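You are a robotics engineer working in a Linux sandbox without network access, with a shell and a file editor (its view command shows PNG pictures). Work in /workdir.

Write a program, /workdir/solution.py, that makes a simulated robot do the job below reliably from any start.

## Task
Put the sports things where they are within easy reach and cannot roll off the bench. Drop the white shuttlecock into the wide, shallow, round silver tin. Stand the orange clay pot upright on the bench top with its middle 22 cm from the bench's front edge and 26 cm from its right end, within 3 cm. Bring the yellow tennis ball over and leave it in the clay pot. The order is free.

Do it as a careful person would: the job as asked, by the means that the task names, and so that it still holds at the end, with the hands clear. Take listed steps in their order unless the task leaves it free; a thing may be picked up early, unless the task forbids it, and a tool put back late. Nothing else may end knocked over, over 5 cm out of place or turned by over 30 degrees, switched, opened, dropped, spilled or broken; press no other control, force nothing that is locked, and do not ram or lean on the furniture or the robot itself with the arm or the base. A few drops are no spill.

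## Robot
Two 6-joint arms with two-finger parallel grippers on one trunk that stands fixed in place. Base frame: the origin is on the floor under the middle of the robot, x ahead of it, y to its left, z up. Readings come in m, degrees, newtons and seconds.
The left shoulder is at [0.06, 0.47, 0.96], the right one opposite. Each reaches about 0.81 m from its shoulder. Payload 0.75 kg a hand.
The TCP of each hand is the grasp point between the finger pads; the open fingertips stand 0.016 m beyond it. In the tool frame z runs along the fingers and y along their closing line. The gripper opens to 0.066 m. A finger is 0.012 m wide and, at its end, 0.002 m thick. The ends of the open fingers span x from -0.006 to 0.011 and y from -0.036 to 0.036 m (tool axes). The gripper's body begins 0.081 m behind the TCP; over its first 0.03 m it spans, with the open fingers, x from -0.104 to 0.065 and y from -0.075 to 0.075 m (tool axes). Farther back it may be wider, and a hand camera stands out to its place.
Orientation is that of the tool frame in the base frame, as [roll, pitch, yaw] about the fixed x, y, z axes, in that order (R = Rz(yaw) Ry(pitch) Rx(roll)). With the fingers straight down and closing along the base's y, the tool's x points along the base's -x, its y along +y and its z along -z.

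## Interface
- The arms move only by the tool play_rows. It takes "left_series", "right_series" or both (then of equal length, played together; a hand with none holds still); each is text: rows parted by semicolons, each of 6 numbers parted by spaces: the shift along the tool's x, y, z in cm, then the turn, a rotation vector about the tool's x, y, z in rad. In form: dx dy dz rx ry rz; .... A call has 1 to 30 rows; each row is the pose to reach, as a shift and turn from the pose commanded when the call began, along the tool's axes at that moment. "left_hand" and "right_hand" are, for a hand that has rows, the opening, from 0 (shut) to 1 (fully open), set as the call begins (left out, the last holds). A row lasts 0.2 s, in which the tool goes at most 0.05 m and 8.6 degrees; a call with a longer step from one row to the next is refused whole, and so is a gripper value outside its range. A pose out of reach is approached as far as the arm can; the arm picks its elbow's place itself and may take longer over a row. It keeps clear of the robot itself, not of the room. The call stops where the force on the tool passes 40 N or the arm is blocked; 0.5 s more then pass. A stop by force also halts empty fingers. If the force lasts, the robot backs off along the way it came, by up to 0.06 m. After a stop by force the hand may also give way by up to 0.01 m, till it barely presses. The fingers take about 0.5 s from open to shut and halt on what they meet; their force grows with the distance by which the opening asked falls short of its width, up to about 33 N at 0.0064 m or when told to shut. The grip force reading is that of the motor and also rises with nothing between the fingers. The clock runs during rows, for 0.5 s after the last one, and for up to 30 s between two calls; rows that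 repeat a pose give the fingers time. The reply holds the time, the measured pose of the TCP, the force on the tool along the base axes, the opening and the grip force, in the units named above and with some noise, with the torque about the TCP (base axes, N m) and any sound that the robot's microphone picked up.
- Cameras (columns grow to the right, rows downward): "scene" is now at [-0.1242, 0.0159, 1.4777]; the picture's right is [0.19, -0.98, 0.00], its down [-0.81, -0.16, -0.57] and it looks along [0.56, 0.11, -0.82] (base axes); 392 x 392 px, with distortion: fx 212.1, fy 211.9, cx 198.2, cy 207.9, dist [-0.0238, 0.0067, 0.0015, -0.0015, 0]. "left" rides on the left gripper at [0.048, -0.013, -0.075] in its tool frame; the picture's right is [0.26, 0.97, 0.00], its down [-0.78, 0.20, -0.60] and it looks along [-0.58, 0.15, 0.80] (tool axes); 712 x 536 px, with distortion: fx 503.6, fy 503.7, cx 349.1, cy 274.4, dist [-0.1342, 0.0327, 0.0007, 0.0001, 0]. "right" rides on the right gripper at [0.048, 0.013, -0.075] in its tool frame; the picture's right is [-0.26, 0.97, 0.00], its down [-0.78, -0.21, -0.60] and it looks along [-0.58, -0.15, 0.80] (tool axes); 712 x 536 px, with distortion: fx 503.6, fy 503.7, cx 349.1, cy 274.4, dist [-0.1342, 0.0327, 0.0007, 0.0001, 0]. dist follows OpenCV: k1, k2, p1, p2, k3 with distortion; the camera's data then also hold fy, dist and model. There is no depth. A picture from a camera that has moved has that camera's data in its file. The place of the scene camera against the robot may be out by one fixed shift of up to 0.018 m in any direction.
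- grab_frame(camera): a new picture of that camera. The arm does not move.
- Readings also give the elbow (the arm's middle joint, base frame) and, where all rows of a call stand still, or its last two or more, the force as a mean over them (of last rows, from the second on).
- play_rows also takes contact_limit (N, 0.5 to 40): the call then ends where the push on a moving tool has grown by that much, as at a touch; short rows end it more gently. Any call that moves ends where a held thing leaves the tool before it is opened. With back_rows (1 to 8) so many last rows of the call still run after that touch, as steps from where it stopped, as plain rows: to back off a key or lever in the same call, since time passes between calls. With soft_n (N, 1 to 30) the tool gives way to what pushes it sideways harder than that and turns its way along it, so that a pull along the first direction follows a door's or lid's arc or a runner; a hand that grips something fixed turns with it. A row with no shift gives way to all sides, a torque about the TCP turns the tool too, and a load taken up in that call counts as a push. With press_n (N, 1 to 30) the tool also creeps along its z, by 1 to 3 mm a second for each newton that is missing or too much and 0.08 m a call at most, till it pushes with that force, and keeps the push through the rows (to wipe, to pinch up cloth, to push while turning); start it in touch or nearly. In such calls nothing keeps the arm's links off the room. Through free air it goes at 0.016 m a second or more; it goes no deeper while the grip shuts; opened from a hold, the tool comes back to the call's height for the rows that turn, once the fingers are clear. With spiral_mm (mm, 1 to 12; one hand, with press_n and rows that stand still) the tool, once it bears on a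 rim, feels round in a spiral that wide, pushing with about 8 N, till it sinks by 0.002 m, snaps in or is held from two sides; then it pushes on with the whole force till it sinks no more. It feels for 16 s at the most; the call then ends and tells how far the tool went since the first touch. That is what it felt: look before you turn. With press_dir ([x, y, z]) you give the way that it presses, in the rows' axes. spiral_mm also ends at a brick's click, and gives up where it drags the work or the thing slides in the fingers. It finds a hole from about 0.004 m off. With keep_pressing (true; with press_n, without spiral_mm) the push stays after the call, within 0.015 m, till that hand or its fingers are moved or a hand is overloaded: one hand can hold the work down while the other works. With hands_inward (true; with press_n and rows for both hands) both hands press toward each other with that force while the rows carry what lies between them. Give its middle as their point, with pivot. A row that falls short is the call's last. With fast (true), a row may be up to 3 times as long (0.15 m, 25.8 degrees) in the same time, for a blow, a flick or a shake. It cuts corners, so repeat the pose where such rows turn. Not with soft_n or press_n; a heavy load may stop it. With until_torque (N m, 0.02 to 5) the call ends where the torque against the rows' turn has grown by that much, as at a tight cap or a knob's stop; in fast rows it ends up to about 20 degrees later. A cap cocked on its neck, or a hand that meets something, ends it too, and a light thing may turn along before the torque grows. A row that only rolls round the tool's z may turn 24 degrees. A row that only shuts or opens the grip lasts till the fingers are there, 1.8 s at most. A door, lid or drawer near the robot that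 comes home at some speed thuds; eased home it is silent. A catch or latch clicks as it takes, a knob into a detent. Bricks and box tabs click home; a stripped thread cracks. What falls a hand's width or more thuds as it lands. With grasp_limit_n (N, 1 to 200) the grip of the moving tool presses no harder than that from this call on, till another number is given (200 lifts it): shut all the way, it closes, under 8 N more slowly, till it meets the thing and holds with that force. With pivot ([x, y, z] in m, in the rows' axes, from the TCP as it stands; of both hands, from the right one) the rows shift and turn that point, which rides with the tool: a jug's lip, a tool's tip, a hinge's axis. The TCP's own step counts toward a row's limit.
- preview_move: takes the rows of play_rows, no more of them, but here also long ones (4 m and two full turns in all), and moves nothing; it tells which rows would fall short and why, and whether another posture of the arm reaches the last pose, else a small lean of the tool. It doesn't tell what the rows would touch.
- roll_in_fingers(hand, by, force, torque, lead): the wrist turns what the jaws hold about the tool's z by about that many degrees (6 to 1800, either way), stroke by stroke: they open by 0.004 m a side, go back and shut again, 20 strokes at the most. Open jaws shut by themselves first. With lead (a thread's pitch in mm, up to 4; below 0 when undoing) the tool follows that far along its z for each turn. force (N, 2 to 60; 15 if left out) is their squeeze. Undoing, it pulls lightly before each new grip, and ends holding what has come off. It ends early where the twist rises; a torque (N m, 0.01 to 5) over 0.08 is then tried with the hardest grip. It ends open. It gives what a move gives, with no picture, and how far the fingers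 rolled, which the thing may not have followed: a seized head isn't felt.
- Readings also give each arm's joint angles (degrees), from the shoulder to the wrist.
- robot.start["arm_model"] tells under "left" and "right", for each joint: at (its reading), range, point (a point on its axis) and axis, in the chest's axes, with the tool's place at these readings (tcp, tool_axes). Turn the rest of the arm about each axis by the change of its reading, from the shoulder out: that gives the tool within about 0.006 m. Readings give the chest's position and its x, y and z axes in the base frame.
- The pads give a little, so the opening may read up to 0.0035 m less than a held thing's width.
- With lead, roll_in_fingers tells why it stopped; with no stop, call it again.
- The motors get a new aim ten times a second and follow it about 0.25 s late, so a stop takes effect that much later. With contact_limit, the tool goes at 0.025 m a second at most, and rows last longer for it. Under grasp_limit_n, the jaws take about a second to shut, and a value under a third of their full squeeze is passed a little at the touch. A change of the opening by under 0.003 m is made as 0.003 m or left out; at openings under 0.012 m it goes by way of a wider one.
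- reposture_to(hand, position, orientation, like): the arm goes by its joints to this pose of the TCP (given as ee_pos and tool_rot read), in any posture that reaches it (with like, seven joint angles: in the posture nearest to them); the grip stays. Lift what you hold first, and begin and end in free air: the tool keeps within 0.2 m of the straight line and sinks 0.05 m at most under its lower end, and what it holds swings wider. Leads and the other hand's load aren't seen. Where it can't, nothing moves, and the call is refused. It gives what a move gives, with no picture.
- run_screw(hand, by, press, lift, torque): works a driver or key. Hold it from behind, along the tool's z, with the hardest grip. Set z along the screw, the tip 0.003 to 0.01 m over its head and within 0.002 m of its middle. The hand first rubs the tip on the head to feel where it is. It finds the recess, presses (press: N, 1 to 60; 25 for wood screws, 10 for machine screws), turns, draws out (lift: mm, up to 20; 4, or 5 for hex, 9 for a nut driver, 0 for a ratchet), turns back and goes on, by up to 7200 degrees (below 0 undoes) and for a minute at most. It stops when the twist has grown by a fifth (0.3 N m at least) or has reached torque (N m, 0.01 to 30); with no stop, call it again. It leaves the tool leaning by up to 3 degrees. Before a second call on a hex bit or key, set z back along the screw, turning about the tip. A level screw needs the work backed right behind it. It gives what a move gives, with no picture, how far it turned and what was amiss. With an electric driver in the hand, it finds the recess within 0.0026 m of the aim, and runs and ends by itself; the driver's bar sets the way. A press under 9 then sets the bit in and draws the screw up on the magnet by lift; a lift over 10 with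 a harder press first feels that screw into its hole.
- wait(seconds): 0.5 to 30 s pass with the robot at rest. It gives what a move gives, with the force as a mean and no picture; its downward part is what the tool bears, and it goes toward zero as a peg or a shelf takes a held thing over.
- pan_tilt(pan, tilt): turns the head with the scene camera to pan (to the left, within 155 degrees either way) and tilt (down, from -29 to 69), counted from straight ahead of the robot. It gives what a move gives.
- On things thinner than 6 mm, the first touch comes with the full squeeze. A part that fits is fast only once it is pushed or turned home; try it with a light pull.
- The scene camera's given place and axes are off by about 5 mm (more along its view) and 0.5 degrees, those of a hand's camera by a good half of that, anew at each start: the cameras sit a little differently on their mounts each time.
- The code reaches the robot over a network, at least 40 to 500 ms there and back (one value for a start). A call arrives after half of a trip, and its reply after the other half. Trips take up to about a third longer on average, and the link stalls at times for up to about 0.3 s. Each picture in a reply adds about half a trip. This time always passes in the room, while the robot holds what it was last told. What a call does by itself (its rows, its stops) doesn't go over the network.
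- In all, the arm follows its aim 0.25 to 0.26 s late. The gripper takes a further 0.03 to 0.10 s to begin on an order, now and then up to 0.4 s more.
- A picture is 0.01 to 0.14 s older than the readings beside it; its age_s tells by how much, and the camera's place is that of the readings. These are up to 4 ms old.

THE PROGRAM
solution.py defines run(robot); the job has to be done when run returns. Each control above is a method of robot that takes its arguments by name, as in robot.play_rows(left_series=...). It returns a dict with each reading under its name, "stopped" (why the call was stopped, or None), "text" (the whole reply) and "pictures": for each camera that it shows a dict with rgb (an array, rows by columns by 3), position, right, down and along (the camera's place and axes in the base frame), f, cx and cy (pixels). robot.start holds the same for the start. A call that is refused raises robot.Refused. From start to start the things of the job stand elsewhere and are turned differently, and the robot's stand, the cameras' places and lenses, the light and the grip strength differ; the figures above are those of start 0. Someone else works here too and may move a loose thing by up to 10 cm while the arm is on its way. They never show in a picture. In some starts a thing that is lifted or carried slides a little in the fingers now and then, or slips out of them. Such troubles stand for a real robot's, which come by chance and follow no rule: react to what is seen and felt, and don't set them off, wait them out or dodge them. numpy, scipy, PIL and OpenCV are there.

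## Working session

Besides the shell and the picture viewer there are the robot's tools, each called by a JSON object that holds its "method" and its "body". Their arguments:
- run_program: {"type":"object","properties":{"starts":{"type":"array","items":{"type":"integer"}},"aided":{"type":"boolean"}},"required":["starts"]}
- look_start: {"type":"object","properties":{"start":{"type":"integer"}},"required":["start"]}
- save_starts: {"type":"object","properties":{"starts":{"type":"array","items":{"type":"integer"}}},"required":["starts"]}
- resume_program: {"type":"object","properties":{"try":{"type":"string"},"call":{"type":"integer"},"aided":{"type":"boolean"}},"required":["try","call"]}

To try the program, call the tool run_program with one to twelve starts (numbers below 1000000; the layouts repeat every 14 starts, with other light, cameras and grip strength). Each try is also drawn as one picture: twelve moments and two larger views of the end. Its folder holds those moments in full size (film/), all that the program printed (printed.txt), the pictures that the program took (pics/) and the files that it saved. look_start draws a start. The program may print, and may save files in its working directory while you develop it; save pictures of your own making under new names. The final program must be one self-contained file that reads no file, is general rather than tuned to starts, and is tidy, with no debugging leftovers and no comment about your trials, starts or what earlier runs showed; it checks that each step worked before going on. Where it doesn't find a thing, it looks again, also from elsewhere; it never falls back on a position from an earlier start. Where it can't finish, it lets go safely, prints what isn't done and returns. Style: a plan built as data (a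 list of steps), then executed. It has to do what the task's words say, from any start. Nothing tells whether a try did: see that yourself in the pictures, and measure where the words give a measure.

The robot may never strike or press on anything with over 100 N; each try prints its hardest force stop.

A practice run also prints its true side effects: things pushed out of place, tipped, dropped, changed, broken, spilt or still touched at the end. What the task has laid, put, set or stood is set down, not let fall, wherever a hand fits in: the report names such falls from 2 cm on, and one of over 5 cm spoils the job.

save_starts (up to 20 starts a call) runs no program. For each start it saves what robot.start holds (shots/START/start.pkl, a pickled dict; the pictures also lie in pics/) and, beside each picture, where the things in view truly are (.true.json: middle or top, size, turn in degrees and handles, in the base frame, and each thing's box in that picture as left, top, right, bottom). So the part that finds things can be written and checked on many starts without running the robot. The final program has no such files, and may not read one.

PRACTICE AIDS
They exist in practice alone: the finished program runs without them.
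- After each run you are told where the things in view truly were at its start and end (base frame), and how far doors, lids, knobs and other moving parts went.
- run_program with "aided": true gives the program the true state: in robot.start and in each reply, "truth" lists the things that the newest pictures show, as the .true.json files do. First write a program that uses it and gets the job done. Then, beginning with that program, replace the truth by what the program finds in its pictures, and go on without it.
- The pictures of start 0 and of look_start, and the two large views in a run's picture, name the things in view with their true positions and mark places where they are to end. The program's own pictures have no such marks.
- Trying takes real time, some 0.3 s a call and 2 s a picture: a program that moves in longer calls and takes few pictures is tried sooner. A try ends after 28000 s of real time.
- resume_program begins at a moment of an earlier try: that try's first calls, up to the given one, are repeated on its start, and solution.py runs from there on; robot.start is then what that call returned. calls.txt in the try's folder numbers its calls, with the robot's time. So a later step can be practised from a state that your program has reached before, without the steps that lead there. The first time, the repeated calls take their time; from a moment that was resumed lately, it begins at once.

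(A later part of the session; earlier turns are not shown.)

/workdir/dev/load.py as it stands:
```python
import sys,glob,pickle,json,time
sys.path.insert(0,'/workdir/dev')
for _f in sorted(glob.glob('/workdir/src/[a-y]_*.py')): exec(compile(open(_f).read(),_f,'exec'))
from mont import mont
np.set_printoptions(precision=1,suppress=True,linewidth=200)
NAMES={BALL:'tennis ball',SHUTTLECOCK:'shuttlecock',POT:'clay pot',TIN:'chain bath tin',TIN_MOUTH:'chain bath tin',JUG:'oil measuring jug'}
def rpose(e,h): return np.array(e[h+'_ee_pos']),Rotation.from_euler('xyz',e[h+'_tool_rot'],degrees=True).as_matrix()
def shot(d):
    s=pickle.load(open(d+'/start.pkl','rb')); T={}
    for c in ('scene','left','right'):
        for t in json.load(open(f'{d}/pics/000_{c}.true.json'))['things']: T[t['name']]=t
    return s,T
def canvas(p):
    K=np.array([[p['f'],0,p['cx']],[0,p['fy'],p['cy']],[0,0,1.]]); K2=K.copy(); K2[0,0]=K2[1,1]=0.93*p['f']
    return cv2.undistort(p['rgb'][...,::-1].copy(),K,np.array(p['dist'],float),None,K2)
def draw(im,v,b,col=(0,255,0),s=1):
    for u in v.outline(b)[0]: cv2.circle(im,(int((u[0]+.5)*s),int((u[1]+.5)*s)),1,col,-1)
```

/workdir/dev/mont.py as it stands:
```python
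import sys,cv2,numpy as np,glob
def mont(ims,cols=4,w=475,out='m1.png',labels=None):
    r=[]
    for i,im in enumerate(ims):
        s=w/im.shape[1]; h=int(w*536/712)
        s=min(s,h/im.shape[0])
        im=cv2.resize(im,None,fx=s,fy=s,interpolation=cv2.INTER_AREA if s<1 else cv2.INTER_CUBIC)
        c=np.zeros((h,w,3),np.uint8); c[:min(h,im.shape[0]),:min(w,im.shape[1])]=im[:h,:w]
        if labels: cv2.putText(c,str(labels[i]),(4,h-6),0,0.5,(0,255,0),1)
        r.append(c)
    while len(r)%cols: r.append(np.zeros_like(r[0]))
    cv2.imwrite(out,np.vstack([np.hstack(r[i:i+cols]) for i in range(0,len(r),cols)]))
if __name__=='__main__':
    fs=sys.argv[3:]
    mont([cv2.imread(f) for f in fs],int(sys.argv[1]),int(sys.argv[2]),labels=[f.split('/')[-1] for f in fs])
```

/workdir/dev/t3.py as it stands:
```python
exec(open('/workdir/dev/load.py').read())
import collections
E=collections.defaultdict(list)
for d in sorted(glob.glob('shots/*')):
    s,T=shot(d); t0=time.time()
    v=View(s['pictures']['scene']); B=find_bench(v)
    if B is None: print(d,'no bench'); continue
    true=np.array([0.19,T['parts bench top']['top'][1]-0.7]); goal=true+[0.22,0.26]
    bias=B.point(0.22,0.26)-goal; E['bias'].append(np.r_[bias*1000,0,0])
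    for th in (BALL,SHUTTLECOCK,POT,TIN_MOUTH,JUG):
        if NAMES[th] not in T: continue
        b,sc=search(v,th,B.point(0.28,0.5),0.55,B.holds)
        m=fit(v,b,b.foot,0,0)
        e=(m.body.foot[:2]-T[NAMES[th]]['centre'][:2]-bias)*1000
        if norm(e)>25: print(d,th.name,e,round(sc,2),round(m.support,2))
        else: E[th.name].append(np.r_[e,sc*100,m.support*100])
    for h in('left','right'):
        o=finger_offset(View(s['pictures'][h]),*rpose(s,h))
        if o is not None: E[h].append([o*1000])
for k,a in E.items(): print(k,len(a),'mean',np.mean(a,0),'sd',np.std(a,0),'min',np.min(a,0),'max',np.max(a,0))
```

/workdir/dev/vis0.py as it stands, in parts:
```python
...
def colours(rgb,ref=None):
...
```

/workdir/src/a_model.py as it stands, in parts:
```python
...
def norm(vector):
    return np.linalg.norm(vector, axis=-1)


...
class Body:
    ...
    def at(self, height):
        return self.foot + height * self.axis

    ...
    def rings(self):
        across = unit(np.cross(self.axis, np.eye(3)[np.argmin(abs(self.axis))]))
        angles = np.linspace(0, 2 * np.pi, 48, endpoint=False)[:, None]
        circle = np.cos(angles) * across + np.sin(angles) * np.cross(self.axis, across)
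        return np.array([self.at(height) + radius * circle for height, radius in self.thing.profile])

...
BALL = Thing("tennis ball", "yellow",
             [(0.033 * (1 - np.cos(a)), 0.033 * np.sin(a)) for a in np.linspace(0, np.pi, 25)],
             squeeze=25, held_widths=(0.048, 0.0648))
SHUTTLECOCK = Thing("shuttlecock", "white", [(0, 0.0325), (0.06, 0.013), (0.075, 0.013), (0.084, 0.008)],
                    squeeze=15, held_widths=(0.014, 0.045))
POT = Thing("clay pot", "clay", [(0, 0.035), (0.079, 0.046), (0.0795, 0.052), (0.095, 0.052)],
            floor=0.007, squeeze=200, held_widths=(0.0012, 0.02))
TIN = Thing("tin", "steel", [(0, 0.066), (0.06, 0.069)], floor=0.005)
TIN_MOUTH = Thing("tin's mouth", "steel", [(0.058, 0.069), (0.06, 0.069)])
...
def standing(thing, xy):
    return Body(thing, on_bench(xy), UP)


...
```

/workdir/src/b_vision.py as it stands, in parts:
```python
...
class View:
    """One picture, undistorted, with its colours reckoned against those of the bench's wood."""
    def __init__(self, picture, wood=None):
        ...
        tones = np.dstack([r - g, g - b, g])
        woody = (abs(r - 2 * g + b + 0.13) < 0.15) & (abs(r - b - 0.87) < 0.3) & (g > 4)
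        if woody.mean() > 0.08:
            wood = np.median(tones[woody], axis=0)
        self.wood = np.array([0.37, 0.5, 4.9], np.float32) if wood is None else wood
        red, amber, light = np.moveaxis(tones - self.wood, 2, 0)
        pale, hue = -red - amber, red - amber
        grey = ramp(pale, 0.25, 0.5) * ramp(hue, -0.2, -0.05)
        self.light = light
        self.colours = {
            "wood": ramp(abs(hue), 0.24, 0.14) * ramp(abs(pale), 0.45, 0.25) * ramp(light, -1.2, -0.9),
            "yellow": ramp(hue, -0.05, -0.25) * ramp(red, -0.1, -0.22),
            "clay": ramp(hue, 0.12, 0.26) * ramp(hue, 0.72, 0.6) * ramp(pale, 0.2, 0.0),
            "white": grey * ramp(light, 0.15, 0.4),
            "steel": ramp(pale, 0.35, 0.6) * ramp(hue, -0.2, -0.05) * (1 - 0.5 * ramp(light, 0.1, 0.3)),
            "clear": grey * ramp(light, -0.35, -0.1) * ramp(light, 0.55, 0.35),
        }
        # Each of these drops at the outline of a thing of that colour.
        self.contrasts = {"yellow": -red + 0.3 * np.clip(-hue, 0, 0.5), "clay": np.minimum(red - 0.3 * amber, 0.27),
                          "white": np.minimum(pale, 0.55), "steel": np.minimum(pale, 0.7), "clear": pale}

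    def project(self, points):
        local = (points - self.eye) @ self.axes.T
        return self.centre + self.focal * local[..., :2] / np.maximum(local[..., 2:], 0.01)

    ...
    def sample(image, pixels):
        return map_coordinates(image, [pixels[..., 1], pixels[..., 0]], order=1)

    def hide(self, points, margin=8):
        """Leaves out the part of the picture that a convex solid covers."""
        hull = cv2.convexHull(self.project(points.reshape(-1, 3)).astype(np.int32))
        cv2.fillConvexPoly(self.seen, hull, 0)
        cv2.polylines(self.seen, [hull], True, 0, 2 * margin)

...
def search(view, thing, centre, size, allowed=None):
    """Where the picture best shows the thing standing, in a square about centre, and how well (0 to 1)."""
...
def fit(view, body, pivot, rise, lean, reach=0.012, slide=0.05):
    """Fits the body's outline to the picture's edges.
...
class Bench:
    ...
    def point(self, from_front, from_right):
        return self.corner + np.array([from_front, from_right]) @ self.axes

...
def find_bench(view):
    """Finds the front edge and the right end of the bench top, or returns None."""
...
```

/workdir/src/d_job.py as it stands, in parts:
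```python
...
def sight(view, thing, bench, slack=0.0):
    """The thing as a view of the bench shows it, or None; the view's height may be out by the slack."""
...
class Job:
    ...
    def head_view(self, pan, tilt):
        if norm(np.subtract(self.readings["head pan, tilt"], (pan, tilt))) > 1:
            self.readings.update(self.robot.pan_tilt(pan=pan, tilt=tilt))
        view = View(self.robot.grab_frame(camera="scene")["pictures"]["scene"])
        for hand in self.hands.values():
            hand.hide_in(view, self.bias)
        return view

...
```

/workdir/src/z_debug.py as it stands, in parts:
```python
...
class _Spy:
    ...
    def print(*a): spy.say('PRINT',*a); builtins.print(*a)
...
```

{"method": "run_program", "body": {"starts": [203,204,205,206,207,208,209,210], "aided": true}}

```text
start 203: the program ran to its end; ended at 208 s after 101 calls; force stops 0; side effects: none; picture: runs/009_start203/film.png
truly, at the start (base frame, m): shuttlecock middle [0.34, 0.142, 0.902], turned -101.0 degrees; chain bath tin middle [0.505, 0.12, 0.89], turned 29.0 degrees; clay pot middle [0.519, -0.211, 0.907], turned -81.0 degrees; parts bench top top [0.43, 0.3, 0.86], turned -90.0 degrees; tennis ball middle [0.355, -0.022, 0.893], turned -1.0 degrees; oil measuring jug middle [0.54, -0.049, 0.925], turned -90.0 degrees; shop rag middle [0.47, 0.301, 0.861], its own corners [[0.339, 0.335, 0.861], [0.34, 0.333, 0.863], [0.575, 0.38, 0.863], [0.575, 0.382, 0.861]], 52% lying open; wax tin middle [0.29, 0.44, 0.873], turned -90.0 degrees
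truly, at the end (base frame, m): shuttlecock middle [0.512, 0.123, 0.906], turned -87.0 degrees; chain bath tin middle [0.505, 0.12, 0.89], turned 29.0 degrees; clay pot middle [0.415, -0.139, 0.907], turned -69.0 degrees; parts bench top top [0.43, 0.3, 0.86], turned -90.0 degrees; tennis ball middle [0.416, -0.138, 0.898], turned 52.0 degrees; empty soda can middle [0.31, 0.65, 0.921], turned -90.0 degrees; wax pad middle [0.288, 0.575, 0.874]; wax tin middle [0.29, 0.44, 0.873], turned -90.0 degrees; empty soda can middle [0.31, 0.75, 0.921], turned -90.0 degrees
truly, parts that move: angles drawer slides from 0 (shut) to 408 (open) mm: 0 at the start, 0 to 0 on the way, 0 at the end; M12 x 16 drawer slides from 0 (shut) to 115 (open) mm: 0 at the start, 0 to 0 on the way, 0 at the end; M12 x 20 drawer slides from 0 (shut) to 115 (open) mm: 0 at the start, 0 to 0 on the way, 0 at the end; M10 x 16 drawer slides from 0 (shut) to 115 (open) mm: 0 at the start, 0 to 0 on the way, 0 at the end; M10 x 20 drawer slides from 0 (shut) to 115 (open) mm: 0 at the start, 0 to 0 on the way, 0 at the end; M12 x 25 drawer slides from 0 (shut) to 115 (open) mm: 0 at the start, 0 to 0 on the way, 0 at the end; 32 mm bearing drawer slides from 0 (shut) to 115 (open) mm: 0 at the start, 0 to 0 on the way, 0 at the end; M8 x 16 drawer slides from 0 (shut) to 115 (open) mm: 0 at the start, 0 to 0 on the way, 0 at the end
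All done.

start 204: the program ran to its end; ended at 132 s after 70 calls; force stops 0; side effects: none; picture: runs/009_start204/film.png
truly, at the start (base frame, m): shuttlecock middle [0.26, 0.186, 0.902], turned 55.0 degrees; chain bath tin middle [0.543, 0.17, 0.89], turned 96.0 degrees; clay pot middle [0.46, -0.238, 0.907], turned 91.0 degrees; parts bench top top [0.43, 0.35, 0.86], turned -90.0 degrees; tennis ball middle [0.411, 0.147, 0.893], turned 85.0 degrees; oil measuring jug middle [0.519, -0.02, 0.925], turned -90.0 degrees; shop rag middle [0.47, 0.351, 0.861], its own corners [[0.339, 0.385, 0.861], [0.34, 0.383, 0.863], [0.575, 0.43, 0.863], [0.575, 0.432, 0.861]], 52% lying open; angles drawer middle [0.416, -0.02, 0.723], slid to 0.0 (shut 0.0, open 0.408)
truly, at the end (base frame, m): shuttlecock middle [0.26, 0.186, 0.902], turned 55.0 degrees; chain bath tin middle [0.543, 0.17, 0.89], turned 96.0 degrees; clay pot middle [0.416, -0.086, 0.907], turned 100.0 degrees; parts bench top top [0.43, 0.35, 0.86], turned -90.0 degrees; tennis ball middle [0.417, -0.085, 0.898], turned 62.0 degrees; empty soda can middle [0.31, 0.7, 0.921], turned -90.0 degrees; wax tin middle [0.29, 0.49, 0.873], turned -90.0 degrees; wax pad middle [0.288, 0.625, 0.874]; empty soda can middle [0.31, 0.8, 0.921], turned -90.0 degrees; shop rag middle [0.47, 0.351, 0.861], its own corners [[0.339, 0.385, 0.861], [0.34, 0.383, 0.863], [0.575, 0.43, 0.863], [0.575, 0.432, 0.861]], 52% lying open; drill press chuck guard middle [0.395, -0.807, 1.208], turned to 0.0 degrees (shut 0.0, open 100.0)
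truly, parts that move: angles drawer slides from 0 (shut) to 408 (open) mm: 0 at the start, 0 to 0 on the way, 0 at the end; drill press chuck guard turns from 0 (shut) to 100 (open) degrees: 0 at the start, 0 to 0 on the way, 0 at the end; M12 x 50 drawer slides from 0 (shut) to 115 (open) mm: 0 at the start, 0 to 0 on the way, 0 at the end; M10 x 50 drawer slides from 0 (shut) to 115 (open) mm: 0 at the start, 0 to 0 on the way, 0 at the end; M12 x 40 drawer slides from 0 (shut) to 115 (open) mm: 0 at the start, 0 to 0 on the way, 0 at the end; M10 x 40 drawer slides from 0 (shut) to 115 (open) mm: 0 at the start, 0 to 0 on the way, 0 at the end; M8 x 50 drawer slides from 0 (shut) to 115 (open) mm: 0 at the start, 0 to 0 on the way, 0 at the end; M12 x 30 drawer slides from 0 (shut) to 115 (open) mm: 0 at the start, 0 to 0 on the way, 0 at the end
All done.

start 205: the program ran to its end; ended at 135 s after 77 calls; force stops 0; side effects: none; picture: runs/009_start205/film.png
truly, at the start (base frame, m): shuttlecock middle [0.417, 0.211, 0.902], turned 47.0 degrees; chain bath tin middle [0.555, 0.165, 0.89], turned -3.0 degrees; clay pot middle [0.615, -0.215, 0.907], turned -49.0 degrees; parts bench top top [0.43, 0.35, 0.86], turned -90.0 degrees; tennis ball middle [0.395, 0.102, 0.893], turned 1.0 degrees; oil measuring jug middle [0.54, 0.003, 0.925], turned -90.0 degrees; shop rag middle [0.47, 0.351, 0.861], its own corners [[0.339, 0.385, 0.861], [0.34, 0.383, 0.863], [0.575, 0.43, 0.863], [0.575, 0.432, 0.861]], 52% lying open
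truly, at the end (base frame, m): shuttlecock middle [0.417, 0.211, 0.902], turned 47.0 degrees; chain bath tin middle [0.555, 0.165, 0.89], turned -3.0 degrees; clay pot middle [0.418, -0.086, 0.907], turned -29.0 degrees; parts bench top top [0.43, 0.35, 0.86], turned -90.0 degrees; tennis ball middle [0.418, -0.086, 0.898], turned -15.0 degrees; empty soda can middle [0.31, 0.7, 0.921], turned -90.0 degrees; wax pad middle [0.288, 0.625, 0.874]; wax tin middle [0.29, 0.49, 0.873], turned -90.0 degrees; empty soda can middle [0.31, 0.8, 0.921], turned -90.0 degrees; shop rag middle [0.47, 0.351, 0.861], its own corners [[0.339, 0.385, 0.861], [0.34, 0.383, 0.863], [0.575, 0.43, 0.863], [0.575, 0.432, 0.861]], 52% lying open
truly, parts that move: drill press chuck guard turns from 0 (shut) to 100 (open) degrees: 0 at the start, 0 to 0 on the way, 0 at the end; M12 x 50 drawer slides from 0 (shut) to 115 (open) mm: 0 at the start, 0 to 0 on the way, 0 at the end; M10 x 50 drawer slides from 0 (shut) to 115 (open) mm: 0 at the start, 0 to 0 on the way, 0 at the end; M12 x 40 drawer slides from 0 (shut) to 115 (open) mm: 0 at the start, 0 to 0 on the way, 0 at the end; M10 x 40 drawer slides from 0 (shut) to 115 (open) mm: 0 at the start, 0 to 0 on the way, 0 at the end; M8 x 50 drawer slides from 0 (shut) to 115 (open) mm: 0 at the start, 0 to 0 on the way, 0 at the end; M8 x 40 drawer slides from 0 (shut) to 115 (open) mm: 0 at the start, 0 to 0 on the way, 0 at the end; M12 x 30 drawer slides from 0 (shut) to 115 (open) mm: 0 at the start, 0 to 0 on the way, 0 at the end
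All done.

start 206: the program ran to its end; ended at 202 s after 122 calls; force stops 0; side effects: none; picture: runs/009_start206/film.png
truly, at the start (base frame, m): shuttlecock middle [0.296, 0.258, 0.902], turned -150.0 degrees; chain bath tin middle [0.549, 0.19, 0.89], turned -90.0 degrees; clay pot middle [0.618, -0.191, 0.907], turned 166.0 degrees; parts bench top top [0.43, 0.4, 0.86], turned -90.0 degrees; tennis ball middle [0.358, 0.117, 0.893], turned 141.0 degrees; oil measuring jug middle [0.569, 0.03, 0.925], turned -90.0 degrees
truly, at the end (base frame, m): shuttlecock middle [0.561, 0.192, 0.906], turned -142.0 degrees; chain bath tin middle [0.549, 0.19, 0.89], turned -90.0 degrees; clay pot middle [0.404, -0.04, 0.907], turned -166.0 degrees; parts bench top top [0.43, 0.4, 0.86], turned -90.0 degrees; tennis ball middle [0.403, -0.041, 0.898], turned 157.0 degrees; wax tin middle [0.29, 0.54, 0.873], turned -90.0 degrees; wax pad middle [0.288, 0.675, 0.874]; empty soda can middle [0.31, 0.75, 0.921], turned -90.0 degrees; shop rag middle [0.47, 0.401, 0.861], its own corners [[0.339, 0.435, 0.861], [0.34, 0.433, 0.863], [0.575, 0.48, 0.863], [0.575, 0.482, 0.861]], 52% lying open; drill press chuck middle [0.46, -0.75, 1.135], turned to 0.0 degrees (shut 0.0, open 360.0)
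truly, parts that move: angles drawer slides from 0 (shut) to 408 (open) mm: 0 at the start, 0 to 0 on the way, 0 at the end; M12 x 16 drawer slides from 0 (shut) to 115 (open) mm: 0 at the start, 0 to 0 on the way, 0 at the end; M12 x 20 drawer slides from 0 (shut) to 115 (open) mm: 0 at the start, 0 to 0 on the way, 0 at the end; M10 x 16 drawer slides from 0 (shut) to 115 (open) mm: 0 at the start, 0 to 0 on the way, 0 at the end; M10 x 20 drawer slides from 0 (shut) to 115 (open) mm: 0 at the start, 0 to 0 on the way, 0 at the end; M12 x 25 drawer slides from 0 (shut) to 115 (open) mm: 0 at the start, 0 to 0 on the way, 0 at the end; M10 x 25 drawer slides from 0 (shut) to 115 (open) mm: 0 at the start, 0 to 0 on the way, 0 at the end; M8 x 20 drawer slides from 0 (shut) to 115 (open) mm: 0 at the start, 0 to 0 on the way, 0 at the end
All done.

start 207: the program ran to its end; ended at 215 s after 97 calls; force stops 0; side effects: none; picture: runs/009_start207/film.png
truly, at the start (base frame, m): shuttlecock middle [0.393, 0.105, 0.902], turned 148.0 degrees; chain bath tin middle [0.52, 0.116, 0.89], turned -90.0 degrees; clay pot middle [0.617, -0.253, 0.907], turned -50.0 degrees; parts bench top top [0.43, 0.3, 0.86], turned -90.0 degrees; tennis ball middle [0.422, -0.007, 0.893], turned -91.0 degrees; wax tin middle [0.29, 0.44, 0.873], turned -90.0 degrees; empty soda can middle [0.31, 0.65, 0.921], turned -90.0 degrees; wax pad middle [0.288, 0.575, 0.874]; shop rag middle [0.47, 0.301, 0.861], its own corners [[0.339, 0.335, 0.861], [0.34, 0.333, 0.863], [0.575, 0.38, 0.863], [0.575, 0.382, 0.861]], 52% lying open; steel mending plate middle [0.6, 0.5, 0.863], turned -90.0 degrees; oil measuring jug middle [0.54, -0.044, 0.925], turned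 -90.0 degrees; parts scale tare button middle [0.444, 0.725, 0.879], slid to -0.0 (shut 0.0, open 0.002); M12 washer drawer middle [0.77, 0.497, 1.151], slid to 0.0 (shut 0.0, open 0.115); 26 mm bearing drawer middle [0.77, 0.497, 1.083], slid to 0.0 (shut 0.0, open 0.115); M14 washer drawer middle [0.77, 0.403, 1.151], slid to 0.0 (shut 0.0, open 0.115); 28 mm bearing drawer middle [0.77, 0.403, 1.083], slid to 0.0 (shut 0.0, open 0.115)
truly, at the end (base frame, m): shuttlecock middle [0.516, 0.114, 0.906], turned 139.0 degrees; chain bath tin middle [0.52, 0.116, 0.89], turned -90.0 degrees; clay pot middle [0.419, -0.141, 0.907], turned -34.0 degrees; parts bench top top [0.43, 0.3, 0.86], turned -90.0 degrees; tennis ball middle [0.421, -0.141, 0.898], turned -54.0 degrees; empty soda can middle [0.31, 0.65, 0.921], turned -90.0 degrees; wax pad middle [0.288, 0.575, 0.874]; wax tin middle [0.29, 0.44, 0.873], turned -90.0 degrees; empty soda can middle [0.31, 0.75, 0.921], turned -90.0 degrees
truly, parts that move: parts scale tare button slides from 0 (shut) to 2 (open) mm: -0 at the start, -0 to -0 on the way, -0 at the end; M12 washer drawer slides from 0 (shut) to 115 (open) mm: 0 at the start, 0 to 0 on the way, 0 at the end; 26 mm bearing drawer slides from 0 (shut) to 115 (open) mm: 0 at the start, 0 to 0 on the way, 0 at the end; M14 washer drawer slides from 0 (shut) to 115 (open) mm: 0 at the start, 0 to 0 on the way, 0 at the end; 28 mm bearing drawer slides from 0 (shut) to 115 (open) mm: 0 at the start, 0 to 0 on the way, 0 at the end; angles drawer slides from 0 (shut) to 408 (open) mm: 0 at the start, 0 to 0 on the way, 0 at the end; M12 x 16 drawer slides from 0 (shut) to 115 (open) mm: 0 at the start, 0 to 0 on the way, 0 at the end; M12 x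 20 drawer slides from 0 (shut) to 115 (open) mm: 0 at the start, 0 to 0 on the way, 0 at the end
All done.

start 208: the program ran to its end; ended at 121 s after 67 calls; force stops 0; side effects: none; picture: runs/009_start208/film.png
truly, at the start (base frame, m): shuttlecock middle [0.386, 0.212, 0.902], turned -28.0 degrees; chain bath tin middle [0.557, 0.206, 0.89], turned 0.0 degrees; clay pot middle [0.511, -0.175, 0.907], turned -91.0 degrees; parts bench top top [0.43, 0.4, 0.86], turned -90.0 degrees; tennis ball middle [0.28, 0.105, 0.893], turned -20.0 degrees; oil measuring jug middle [0.54, 0.064, 0.925], turned -90.0 degrees; shop rag middle [0.47, 0.401, 0.861], its own corners [[0.339, 0.435, 0.861], [0.34, 0.433, 0.863], [0.575, 0.48, 0.863], [0.575, 0.482, 0.861]], 52% lying open
truly, at the end (base frame, m): shuttlecock middle [0.386, 0.212, 0.902], turned -28.0 degrees; chain bath tin middle [0.557, 0.206, 0.89], turned 0.0 degrees; clay pot middle [0.407, -0.041, 0.907], turned -73.0 degrees; parts bench top top [0.43, 0.4, 0.86], turned -90.0 degrees; tennis ball middle [0.408, -0.04, 0.898], turned -37.0 degrees; wax tin middle [0.29, 0.54, 0.873], turned -90.0 degrees; wax pad middle [0.288, 0.675, 0.874]; empty soda can middle [0.31, 0.75, 0.921], turned -90.0 degrees; empty soda can middle [0.31, 0.85, 0.921], turned -90.0 degrees; drill press chuck guard middle [0.395, -0.757, 1.208], turned to 0.0 degrees (shut 0.0, open 100.0); shop rag middle [0.47, 0.401, 0.861], its own corners [[0.339, 0.435, 0.861], [0.34, 0.433, 0.863], [0.575, 0.48, 0.863], [0.575, 0.482, 0.861]], 52% lying open; drill press chuck middle [0.46, -0.75, 1.135], turned to 0.0 degrees (shut 0.0, open 360.0)
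truly, parts that move: drill press chuck turns from 0 (shut) to 360 (open) degrees: 0 at the start, 0 to 0 on the way, 0 at the end; drill press chuck guard turns from 0 (shut) to 100 (open) degrees: 0 at the start, 0 to 0 on the way, 0 at the end; M12 x 50 drawer slides from 0 (shut) to 115 (open) mm: 0 at the start, 0 to 0 on the way, 0 at the end; M10 x 50 drawer slides from 0 (shut) to 115 (open) mm: 0 at the start, 0 to 0 on the way, 0 at the end; M12 x 40 drawer slides from 0 (shut) to 115 (open) mm: 0 at the start, 0 to 0 on the way, 0 at the end; M10 x 40 drawer slides from 0 (shut) to 115 (open) mm: 0 at the start, 0 to 0 on the way, 0 at the end; M8 x 50 drawer slides from 0 (shut) to 115 (open) mm: 0 at the start, 0 to 0 on the way, 0 at the end; M12 x 30 drawer slides from 0 (shut) to 115 (open) mm: 0 at the start, 0 to 0 on the way, 0 at the end
All done.

start 209: the program ran to its end; ended at 167 s after 96 calls; force stops 0; side effects: none; picture: runs/009_start209/film.png
truly, at the start (base frame, m): shuttlecock middle [0.335, 0.114, 0.902], turned -49.0 degrees; chain bath tin middle [0.483, 0.182, 0.89], turned 91.0 degrees; clay pot middle [0.609, -0.183, 0.907], turned 142.0 degrees; parts bench top top [0.43, 0.35, 0.86], turned -90.0 degrees; tennis ball middle [0.462, 0.048, 0.893], turned 43.0 degrees; oil measuring jug middle [0.566, -0.02, 0.925], turned -90.0 degrees; shop rag middle [0.47, 0.351, 0.861], its own corners [[0.339, 0.385, 0.861], [0.34, 0.383, 0.863], [0.575, 0.43, 0.863], [0.575, 0.432, 0.861]], 52% lying open; angles drawer middle [0.416, -0.02, 0.723], slid to 0.0 (shut 0.0, open 0.408)
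truly, at the end (base frame, m): shuttlecock middle [0.49, 0.185, 0.906], turned -42.0 degrees; chain bath tin middle [0.483, 0.182, 0.89], turned 91.0 degrees; clay pot middle [0.404, -0.091, 0.907], turned 166.0 degrees; parts bench top top [0.43, 0.35, 0.86], turned -90.0 degrees; tennis ball middle [0.403, -0.092, 0.898], turned 64.0 degrees; empty soda can middle [0.31, 0.7, 0.921], turned -90.0 degrees; wax tin middle [0.29, 0.49, 0.873], turned -90.0 degrees; wax pad middle [0.288, 0.625, 0.874]; empty soda can middle [0.31, 0.8, 0.921], turned -90.0 degrees; shop rag middle [0.47, 0.351, 0.861], its own corners [[0.339, 0.385, 0.861], [0.34, 0.383, 0.863], [0.575, 0.43, 0.863], [0.575, 0.432, 0.861]], 52% lying open
truly, parts that move: angles drawer slides from 0 (shut) to 408 (open) mm: 0 at the start, 0 to 0 on the way, 0 at the end; M12 x 20 drawer slides from 0 (shut) to 115 (open) mm: 0 at the start, 0 to 0 on the way, 0 at the end; M12 x 16 drawer slides from 0 (shut) to 115 (open) mm: 0 at the start, 0 to 0 on the way, 0 at the end; M10 x 20 drawer slides from 0 (shut) to 115 (open) mm: 0 at the start, 0 to 0 on the way, 0 at the end; M10 x 16 drawer slides from 0 (shut) to 115 (open) mm: 0 at the start, 0 to 0 on the way, 0 at the end; M12 x 25 drawer slides from 0 (shut) to 115 (open) mm: 0 at the start, 0 to 0 on the way, 0 at the end; M10 x 25 drawer slides from 0 (shut) to 115 (open) mm: 0 at the start, 0 to 0 on the way, 0 at the end; 32 mm bearing drawer slides from 0 (shut) to 115 (open) mm: 0 at the start, 0 to 0 on the way, 0 at the end
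All done.

start 210: the program ran to its end; ended at 221 s after 103 calls; force stops 0; side effects: none; picture: runs/009_start210/film.png
truly, at the start (base frame, m): shuttlecock middle [0.287, 0.352, 0.902], turned -88.0 degrees; chain bath tin middle [0.461, 0.232, 0.89], turned -81.0 degrees; clay pot middle [0.567, -0.125, 0.907], turned -60.0 degrees; parts bench top top [0.43, 0.4, 0.86], turned -90.0 degrees; tennis ball middle [0.374, 0.1, 0.893], turned 85.0 degrees; oil measuring jug middle [0.54, 0.062, 0.925], turned -90.0 degrees; shop rag middle [0.47, 0.401, 0.861], its own corners [[0.339, 0.435, 0.861], [0.34, 0.433, 0.863], [0.575, 0.48, 0.863], [0.575, 0.482, 0.861]], 52% lying open
truly, at the end (base frame, m): shuttlecock middle [0.466, 0.23, 0.906], turned -95.0 degrees; chain bath tin middle [0.461, 0.232, 0.89], turned -81.0 degrees; clay pot middle [0.401, -0.044, 0.907], turned -38.0 degrees; parts bench top top [0.43, 0.4, 0.86], turned -90.0 degrees; tennis ball middle [0.402, -0.045, 0.898], turned 71.0 degrees; wax tin middle [0.29, 0.54, 0.873], turned -90.0 degrees; wax pad middle [0.288, 0.675, 0.874]; empty soda can middle [0.31, 0.75, 0.921], turned -90.0 degrees; empty soda can middle [0.31, 0.85, 0.921], turned -90.0 degrees; drill press chuck guard middle [0.395, -0.757, 1.208], turned to 0.0 degrees (shut 0.0, open 100.0); shop rag middle [0.47, 0.401, 0.861], its own corners [[0.339, 0.435, 0.861], [0.34, 0.433, 0.863], [0.575, 0.48, 0.863], [0.575, 0.482, 0.861]], 52% lying open; drill press chuck middle [0.46, -0.75, 1.135], turned to 0.0 degrees (shut 0.0, open 360.0)
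truly, parts that move: angles drawer slides from 0 (shut) to 408 (open) mm: 0 at the start, 0 to 0 on the way, 0 at the end; drill press chuck guard turns from 0 (shut) to 100 (open) degrees: 0 at the start, 0 to 0 on the way, 0 at the end; drill press chuck turns from 0 (shut) to 360 (open) degrees: 0 at the start, 0 to 0 on the way, 0 at the end; knobs drawer slides from 0 (shut) to 408 (open) mm: 0 at the start, 0 to 0 on the way, 0 at the end; M12 x 16 drawer slides from 0 (shut) to 115 (open) mm: 0 at the start, 0 to 0 on the way, 0 at the end; M10 x 16 drawer slides from 0 (shut) to 115 (open) mm: 0 at the start, 0 to 0 on the way, 0 at the end; M12 x 20 drawer slides from 0 (shut) to 115 (open) mm: 0 at the start, 0 to 0 on the way, 0 at the end; 32 mm bearing drawer slides from 0 (shut) to 115 (open) mm: 0 at the start, 0 to 0 on the way, 0 at the end
All done.
```

```bash
cd /workdir && for d in runs/008* runs/009*; do echo -n "$d "; grep "inside white" $d/trace.txt | awk '{printf "%s ",$3}'; echo -n " | "; grep "inside yellow" $d/trace.txt | awk '{printf "%s ",$3}'; echo; done; cat > dev/t7.py <<'EOF'
exec(open('/workdir/dev/load.py').read())
ims=[];labs=[]
for run in sorted(glob.glob('runs/00[89]*')):
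    log,fits=pickle.load(open(run+'/log.pkl','rb'))
    sc=[e for e in log if e[1]=='scene']
    for e in (sc[0],sc[-1]):
        v=View(e[2]); u=v.project(np.array(e[3]['chain bath tin']['centre'])).astype(int)
        im=canvas(e[2])[u[1]-25:u[1]+20,u[0]-25:u[0]+25]
        ims.append(cv2.resize(im,None,fx=4,fy=4,interpolation=cv2.INTER_CUBIC)); labs.append(run[-3:])
mont(ims,8,200,out='/workdir/m1.png',labels=labs)
EOF
python3 dev/t7.py
```

```text
runs/008_start196 0.07 0.30 0.30 0.30 0.30  | 0.00 0.00 0.00 0.00 0.22 
runs/008_start197 0.08 0.36 0.36 0.37 0.36 0.36 0.37 0.36 0.36 0.36  | 0.00 0.00 0.00 0.00 0.00 0.00 0.00 0.00 0.21 0.20 
runs/008_start198 0.08 0.08 0.34 0.35 0.34 0.34 0.34  | 0.00 0.00 0.00 0.00 0.21 0.18 0.20 
runs/008_start200 0.09 0.34 0.34 0.34 0.34 0.34  | 0.00 0.00 0.00 0.00 0.00 0.21 
runs/008_start201 0.07 0.07 0.34 0.34 0.34  | 0.00 0.00 0.00 0.00 0.20 
runs/008_start202 0.07 0.33 0.33 0.33 0.33 0.33  | 0.00 0.00 0.00 0.00 0.21 0.22 
runs/009_start203 0.08 0.35 0.36 0.35  | 0.00 0.00 0.00 0.20 
runs/009_start204 0.11 0.12 0.11  | 0.00 0.00 0.20 
runs/009_start205 0.10 0.10 0.11  | 0.00 0.00 0.19 
runs/009_start206 0.10 0.00 0.35 0.37 0.37  | 0.00 0.00 0.00 0.00 0.22 
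runs/009_start207 0.06 0.29 0.30 0.29  | 0.00 0.00 0.00 0.21 
runs/009_start208 0.11 0.11 0.10  | 0.00 0.00 0.22 
runs/009_start209 0.09 0.36 0.36 0.36  | 0.00 0.00 0.00 0.21 
runs/009_start210 0.04 0.33 0.33 0.33  | 0.00 0.00 0.00 0.23 
```

View /workdir/m1.png

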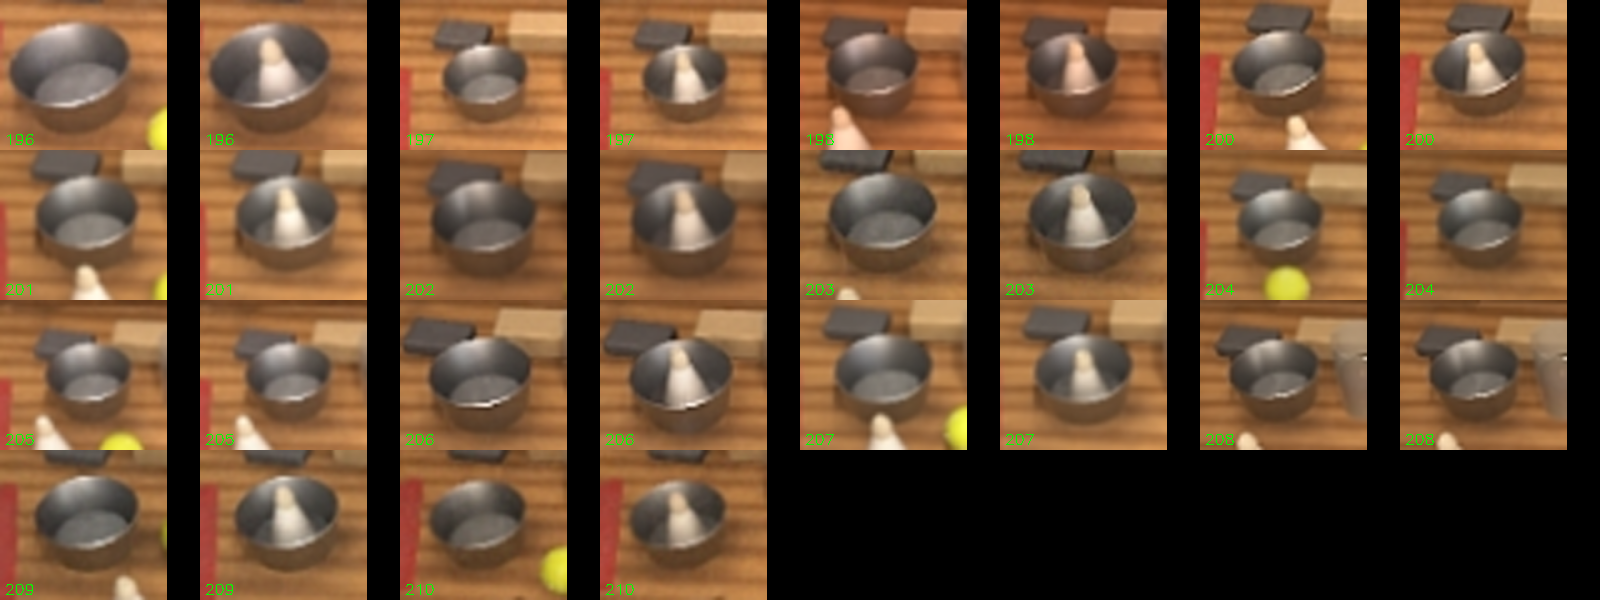

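```bash
cd /workdir && cat > dev/t8.py <<'EOF'
exec(open('/workdir/dev/load.py').read())
src=open('src/b_vision.py').read().replace("self.light = light","self.light = light; self.pale=pale; self.hue=hue; self.red=red; self.amber=amber")
exec(src)
def feats(p,T):
    v=View(p); g=standing(TIN_MOUTH,T['chain bath tin']['centre']); g,_=search(v,TIN_MOUTH,g.foot,0.16); m=fit(v,g,g.foot,0,0)
    if m.support<0.65: return None
    grid = np.mgrid[-1:1:0.08, -1:1:0.08].reshape(2, -1).T; mouth = grid[norm(grid) < 0.85] * 0.069
    px=v.project(m.body.at(0.06)+np.c_[mouth,np.zeros(len(mouth))])
    return np.array([v.sample(a,px) for a in (v.light,v.pale,v.hue,v.colours['white'])])
E=[];F=[]
for run in sorted(glob.glob('runs/00[789]*')):
    log,fits=pickle.load(open(run+'/log.pkl','rb'))
    sc=[e for e in log if e[1]=='scene']
    for e in (sc[0],sc[-1]):
        f=feats(e[2],e[3]); ins=norm(np.subtract(e[3]['shuttlecock']['centre'],e[3]['chain bath tin']['centre']))<0.05
        if f is not None: (F if ins else E).append(f)
for d in sorted(glob.glob('shots/*')):
    s,T=shot(d); f=feats(s['pictures']['scene'],T)
    if f is not None: E.append(f)
pickle.dump((E,F),open('/tmp/ef.pkl','wb'))
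import matplotlib; matplotlib.use('Agg'); import matplotlib.pyplot as plt
fig,ax=plt.subplots(1,2,figsize=(12,5))
for a,S in zip(ax,(E,F)):
    X=np.hstack(S); a.hist2d(X[1],X[0],bins=80,range=[[0,1.3],[-1.2,1]],norm=matplotlib.colors.LogNorm()); a.set_xlabel('pale'); a.set_ylabel('light')
plt.savefig('m1.png',dpi=80)
EOF
python3 dev/t8.py; python3 - <<'EOF'
import pickle,numpy as np
E,F=pickle.load(open('/tmp/ef.pkl','rb'))
def ramp(v,a,b): return np.clip((v-a)/(b-a),0,1)
for name,g in dict(white=lambda f:f[3],l35=lambda f:f[3]*ramp(f[0],.3,.5),l45=lambda f:f[3]*ramp(f[0],.4,.6),warm=lambda f:f[3]*ramp(f[1],.8,.7),warm2=lambda f:f[3]*ramp(f[1],.75,.65),both=lambda f:f[3]*ramp(f[0]-f[1],-.4,-.25)).items():
    e=[g(f).mean() for f in E]; k=[g(f).mean() for f in F]; print(name,len(e),len(k),'empty max %.3f'%max(e),'full min %.3f'%min(k),'mean %.3f'%np.mean(k))
EOF
```

```text
white 72 12 empty max 0.116 full min 0.294 mean 0.337
l35 72 12 empty max 0.059 full min 0.192 mean 0.256
l45 72 12 empty max 0.024 full min 0.116 mean 0.188
warm 72 12 empty max 0.037 full min 0.248 mean 0.289
warm2 72 12 empty max 0.020 full min 0.142 mean 0.183
both 72 12 empty max 0.028 full min 0.211 mean 0.273Traceback (most recent call last):
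  File "/workdir/dev/t8.py", line 21, in <module>
    import matplotlib; matplotlib.use('Agg'); import matplotlib.pyplot as plt
    ^^^^^^^^^^^^^^^^^
ModuleNotFoundError: No module named 'matplotlib'
```

```bash
cd /workdir && python3 - <<'EOF'
p='src/b_vision.py'; s=open(p).read()
def rep(a,b):
    global s
    assert s.count(a)==1,(a,s.count(a)); s=s.replace(a,b)
rep('''"white": grey * ramp(light, 0.15, 0.4),''','''"white": grey * ramp(light, 0.15, 0.4) * ramp(light - pale, -0.4, -0.25),  # steel's glints are paler''')
open(p,'w').write(s)
EOF
cat > dev/t9.py <<'EOF'
exec(open('/workdir/dev/load.py').read())
import collections
R=collections.defaultdict(list)
for run in sorted(glob.glob('runs/00[789]*')):
    log,fits=pickle.load(open(run+'/log.pkl','rb'))
    sc=[e for e in log if e[1]=='scene']; B=find_bench(View(sc[0][2]))
    for e in (sc[0],sc[-1]):
        v=View(e[2]); T=e[3]
        for th,ve in ((SHUTTLECOCK,TIN),(BALL,POT)):
            ves=sight(v,ve,B); ins=norm(np.subtract(T[NAMES[th]]['centre'],T[NAMES[ve]]['centre']))<0.05
            if ins: v.hide(ves.rings(),2)
            b,s=search(v,th,B.point(.28,.55),.65,B.holds); R[th.name,ins].append(round(s,2))
    for i,e in enumerate(log[:3]):
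        if e[1]=='left' and i==1:
            b,s=search(View(e[2]),SHUTTLECOCK,np.array(e[3]['shuttlecock']['centre']),.16); R['hand'].append(round(s,2))
for k,a in R.items(): print(k,sorted(map(float,a)))
EOF
python3 dev/t9.py; python3 dev/t3.py | grep shuttle; for k in "clay pot" "tennis ball"; do echo $k; python3 dev/grips.py "$k" 009 | grep -v "pot.* 0 |" | awk -v k="$k" '!(k=="clay pot" && $7==0)'; done
```

```text
('shuttlecock', np.False_) [0.75, 0.76, 0.76, 0.76, 0.76, 0.76, 0.76, 0.76, 0.76, 0.76, 0.76, 0.76, 0.77, 0.77, 0.77, 0.78, 0.78, 0.78]
('tennis ball', np.False_) [0.73, 0.74, 0.74, 0.75, 0.75, 0.75, 0.76, 0.76, 0.76, 0.77, 0.77, 0.77, 0.77, 0.77, 0.77]
('shuttlecock', np.True_) [0.28, 0.31, 0.31, 0.31, 0.31, 0.32, 0.33, 0.33, 0.34, 0.34, 0.34, 0.36]
('tennis ball', np.True_) [0.01, 0.02, 0.09, 0.1, 0.12, 0.13, 0.13, 0.13, 0.14, 0.14, 0.15, 0.17, 0.25, 0.27, 0.34]
hand [0.36, 0.5, 0.51, 0.57, 0.58, 0.6, 0.61, 0.61, 0.61, 0.63, 0.69, 0.75]
shuttlecock 54 mean [ -2.4   2.5  74.4 100. ] sd [2.5 4.1 2.9 0.2] min [-9.7 -5.5 66.  99.2] max [  3.8  11.6  77.9 100. ]
clay pot
start203 right tilt 15 yaw 30 -1 | tcp-at [ 29.5 -41.4  55. ] err [-2.1  0.7  8.8] w 0.0059 33.0 tilts [2, 2, 3, 3, 3, 3, 3, 2] pre 0
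start204 right tilt 10 yaw 30 -1 | tcp-at [ 29.6 -41.7  55.7] err [-3.  -1.9 -1.1] w 0.0059 21.7 tilts [1, 1, 1, 2, 2, 1, 2, 1, 1] pre 0
start205 right tilt 35 yaw 24 -1 | tcp-at [ 19.5 -45.6  56.4] err [-2.7 -5.9  4.5] w 0.0043 30.0 tilts [7, 7, 7, 8, 7, 4] pre 0
start206 right tilt 35 yaw 26 -1 | tcp-at [ 19.7 -43.   56.1] err [-1.1 -6.9  1.3] w 0.0062 21.9 tilts [3, 3, 3, 4, 3, 3] pre 0
start207 right tilt 30 yaw 21 -1 | tcp-at [ 20.1 -47.1  56.8] err [ 0.9  1.4 10.2] w 0.0045 22.9 tilts [1, 4, 5, 5, 4, 5] pre 0
start208 right tilt 20 yaw 33 -1 | tcp-at [ 30.7 -37.3  54.9] err [-0.8 -1.7 -0.3] w 0.0046 30.9 tilts [2, 2, 2, 2, 3, 2, 2, 2, 2] pre 0
start209 right tilt 35 yaw 27 -1 | tcp-at [ 21.9 -44.2  55.2] err [-4.5  5.   9.2] w 0.0065 20.4 tilts [1, 1, 0, 0, 0, 1, 1, 1, 1] pre 0
start210 right tilt 35 yaw 33 -1 | tcp-at [ 26.  -43.1  54.1] err [-2.9 -4.2  4.8] w 0.0059 25.8 tilts [1, 1, 1, 0, 1, 1, 1, 1, 0] pre 0
tennis ball
start203 right tilt 20 yaw -3 0 | tcp-at [-1.9 -0.7  4.6] err [-8.3  4.3  4.8] w 0.0604 20.0 tilts [11, 12, 16, 29, 30, 30] pre 1
start204 right tilt 50 yaw 61 0 | tcp-at [-4.4 -5.   3.6] err [ 0.5  0.2 -2.2] w 0.0605 21.6 tilts [15, 13, 25, 57, 58, 57] pre 1
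start205 right tilt 35 yaw 59 0 | tcp-at [-2.3 -3.1  6.1] err [ 4.7 -7.2 -1.7] w 0.0601 21.2 tilts [5, 4, 3, 33, 33, 32, 33] pre 1
start206 right tilt 40 yaw 33 0 | tcp-at [-2.3 -1.3  4.5] err [ 6.8 -8.6 -4.3] w 0.0608 21.4 tilts [19, 21, 20, 41, 41, 41, 41] pre 2
start207 right tilt 30 yaw 7 0 | tcp-at [-4.   0.   3.7] err [-2.7 10.1  4.5] w 0.06 22.5 tilts [5, 5, 4, 35, 36, 36, 36] pre 1
start208 right tilt 25 yaw 70 0 | tcp-at [-1.  -1.2  7.2] err [-0.4 -4.9 -1.4] w 0.06 22.5 tilts [6, 6, 4, 15, 15, 15] pre 1
start209 right tilt 30 yaw 38 0 | tcp-at [-4.3 -2.   5.1] err [-7.2 13.9  4.4] w 0.06 19.0 tilts [10, 17, 28, 33, 33, 33] pre 2
start210 left tilt 0 yaw -51 0 | tcp-at [0.2 1.2 8.2] err [ 1.5  2.8 -2.5] w 0.0605 25.4 tilts [9, 9, 10, 23, 23, 23] pre 1
```

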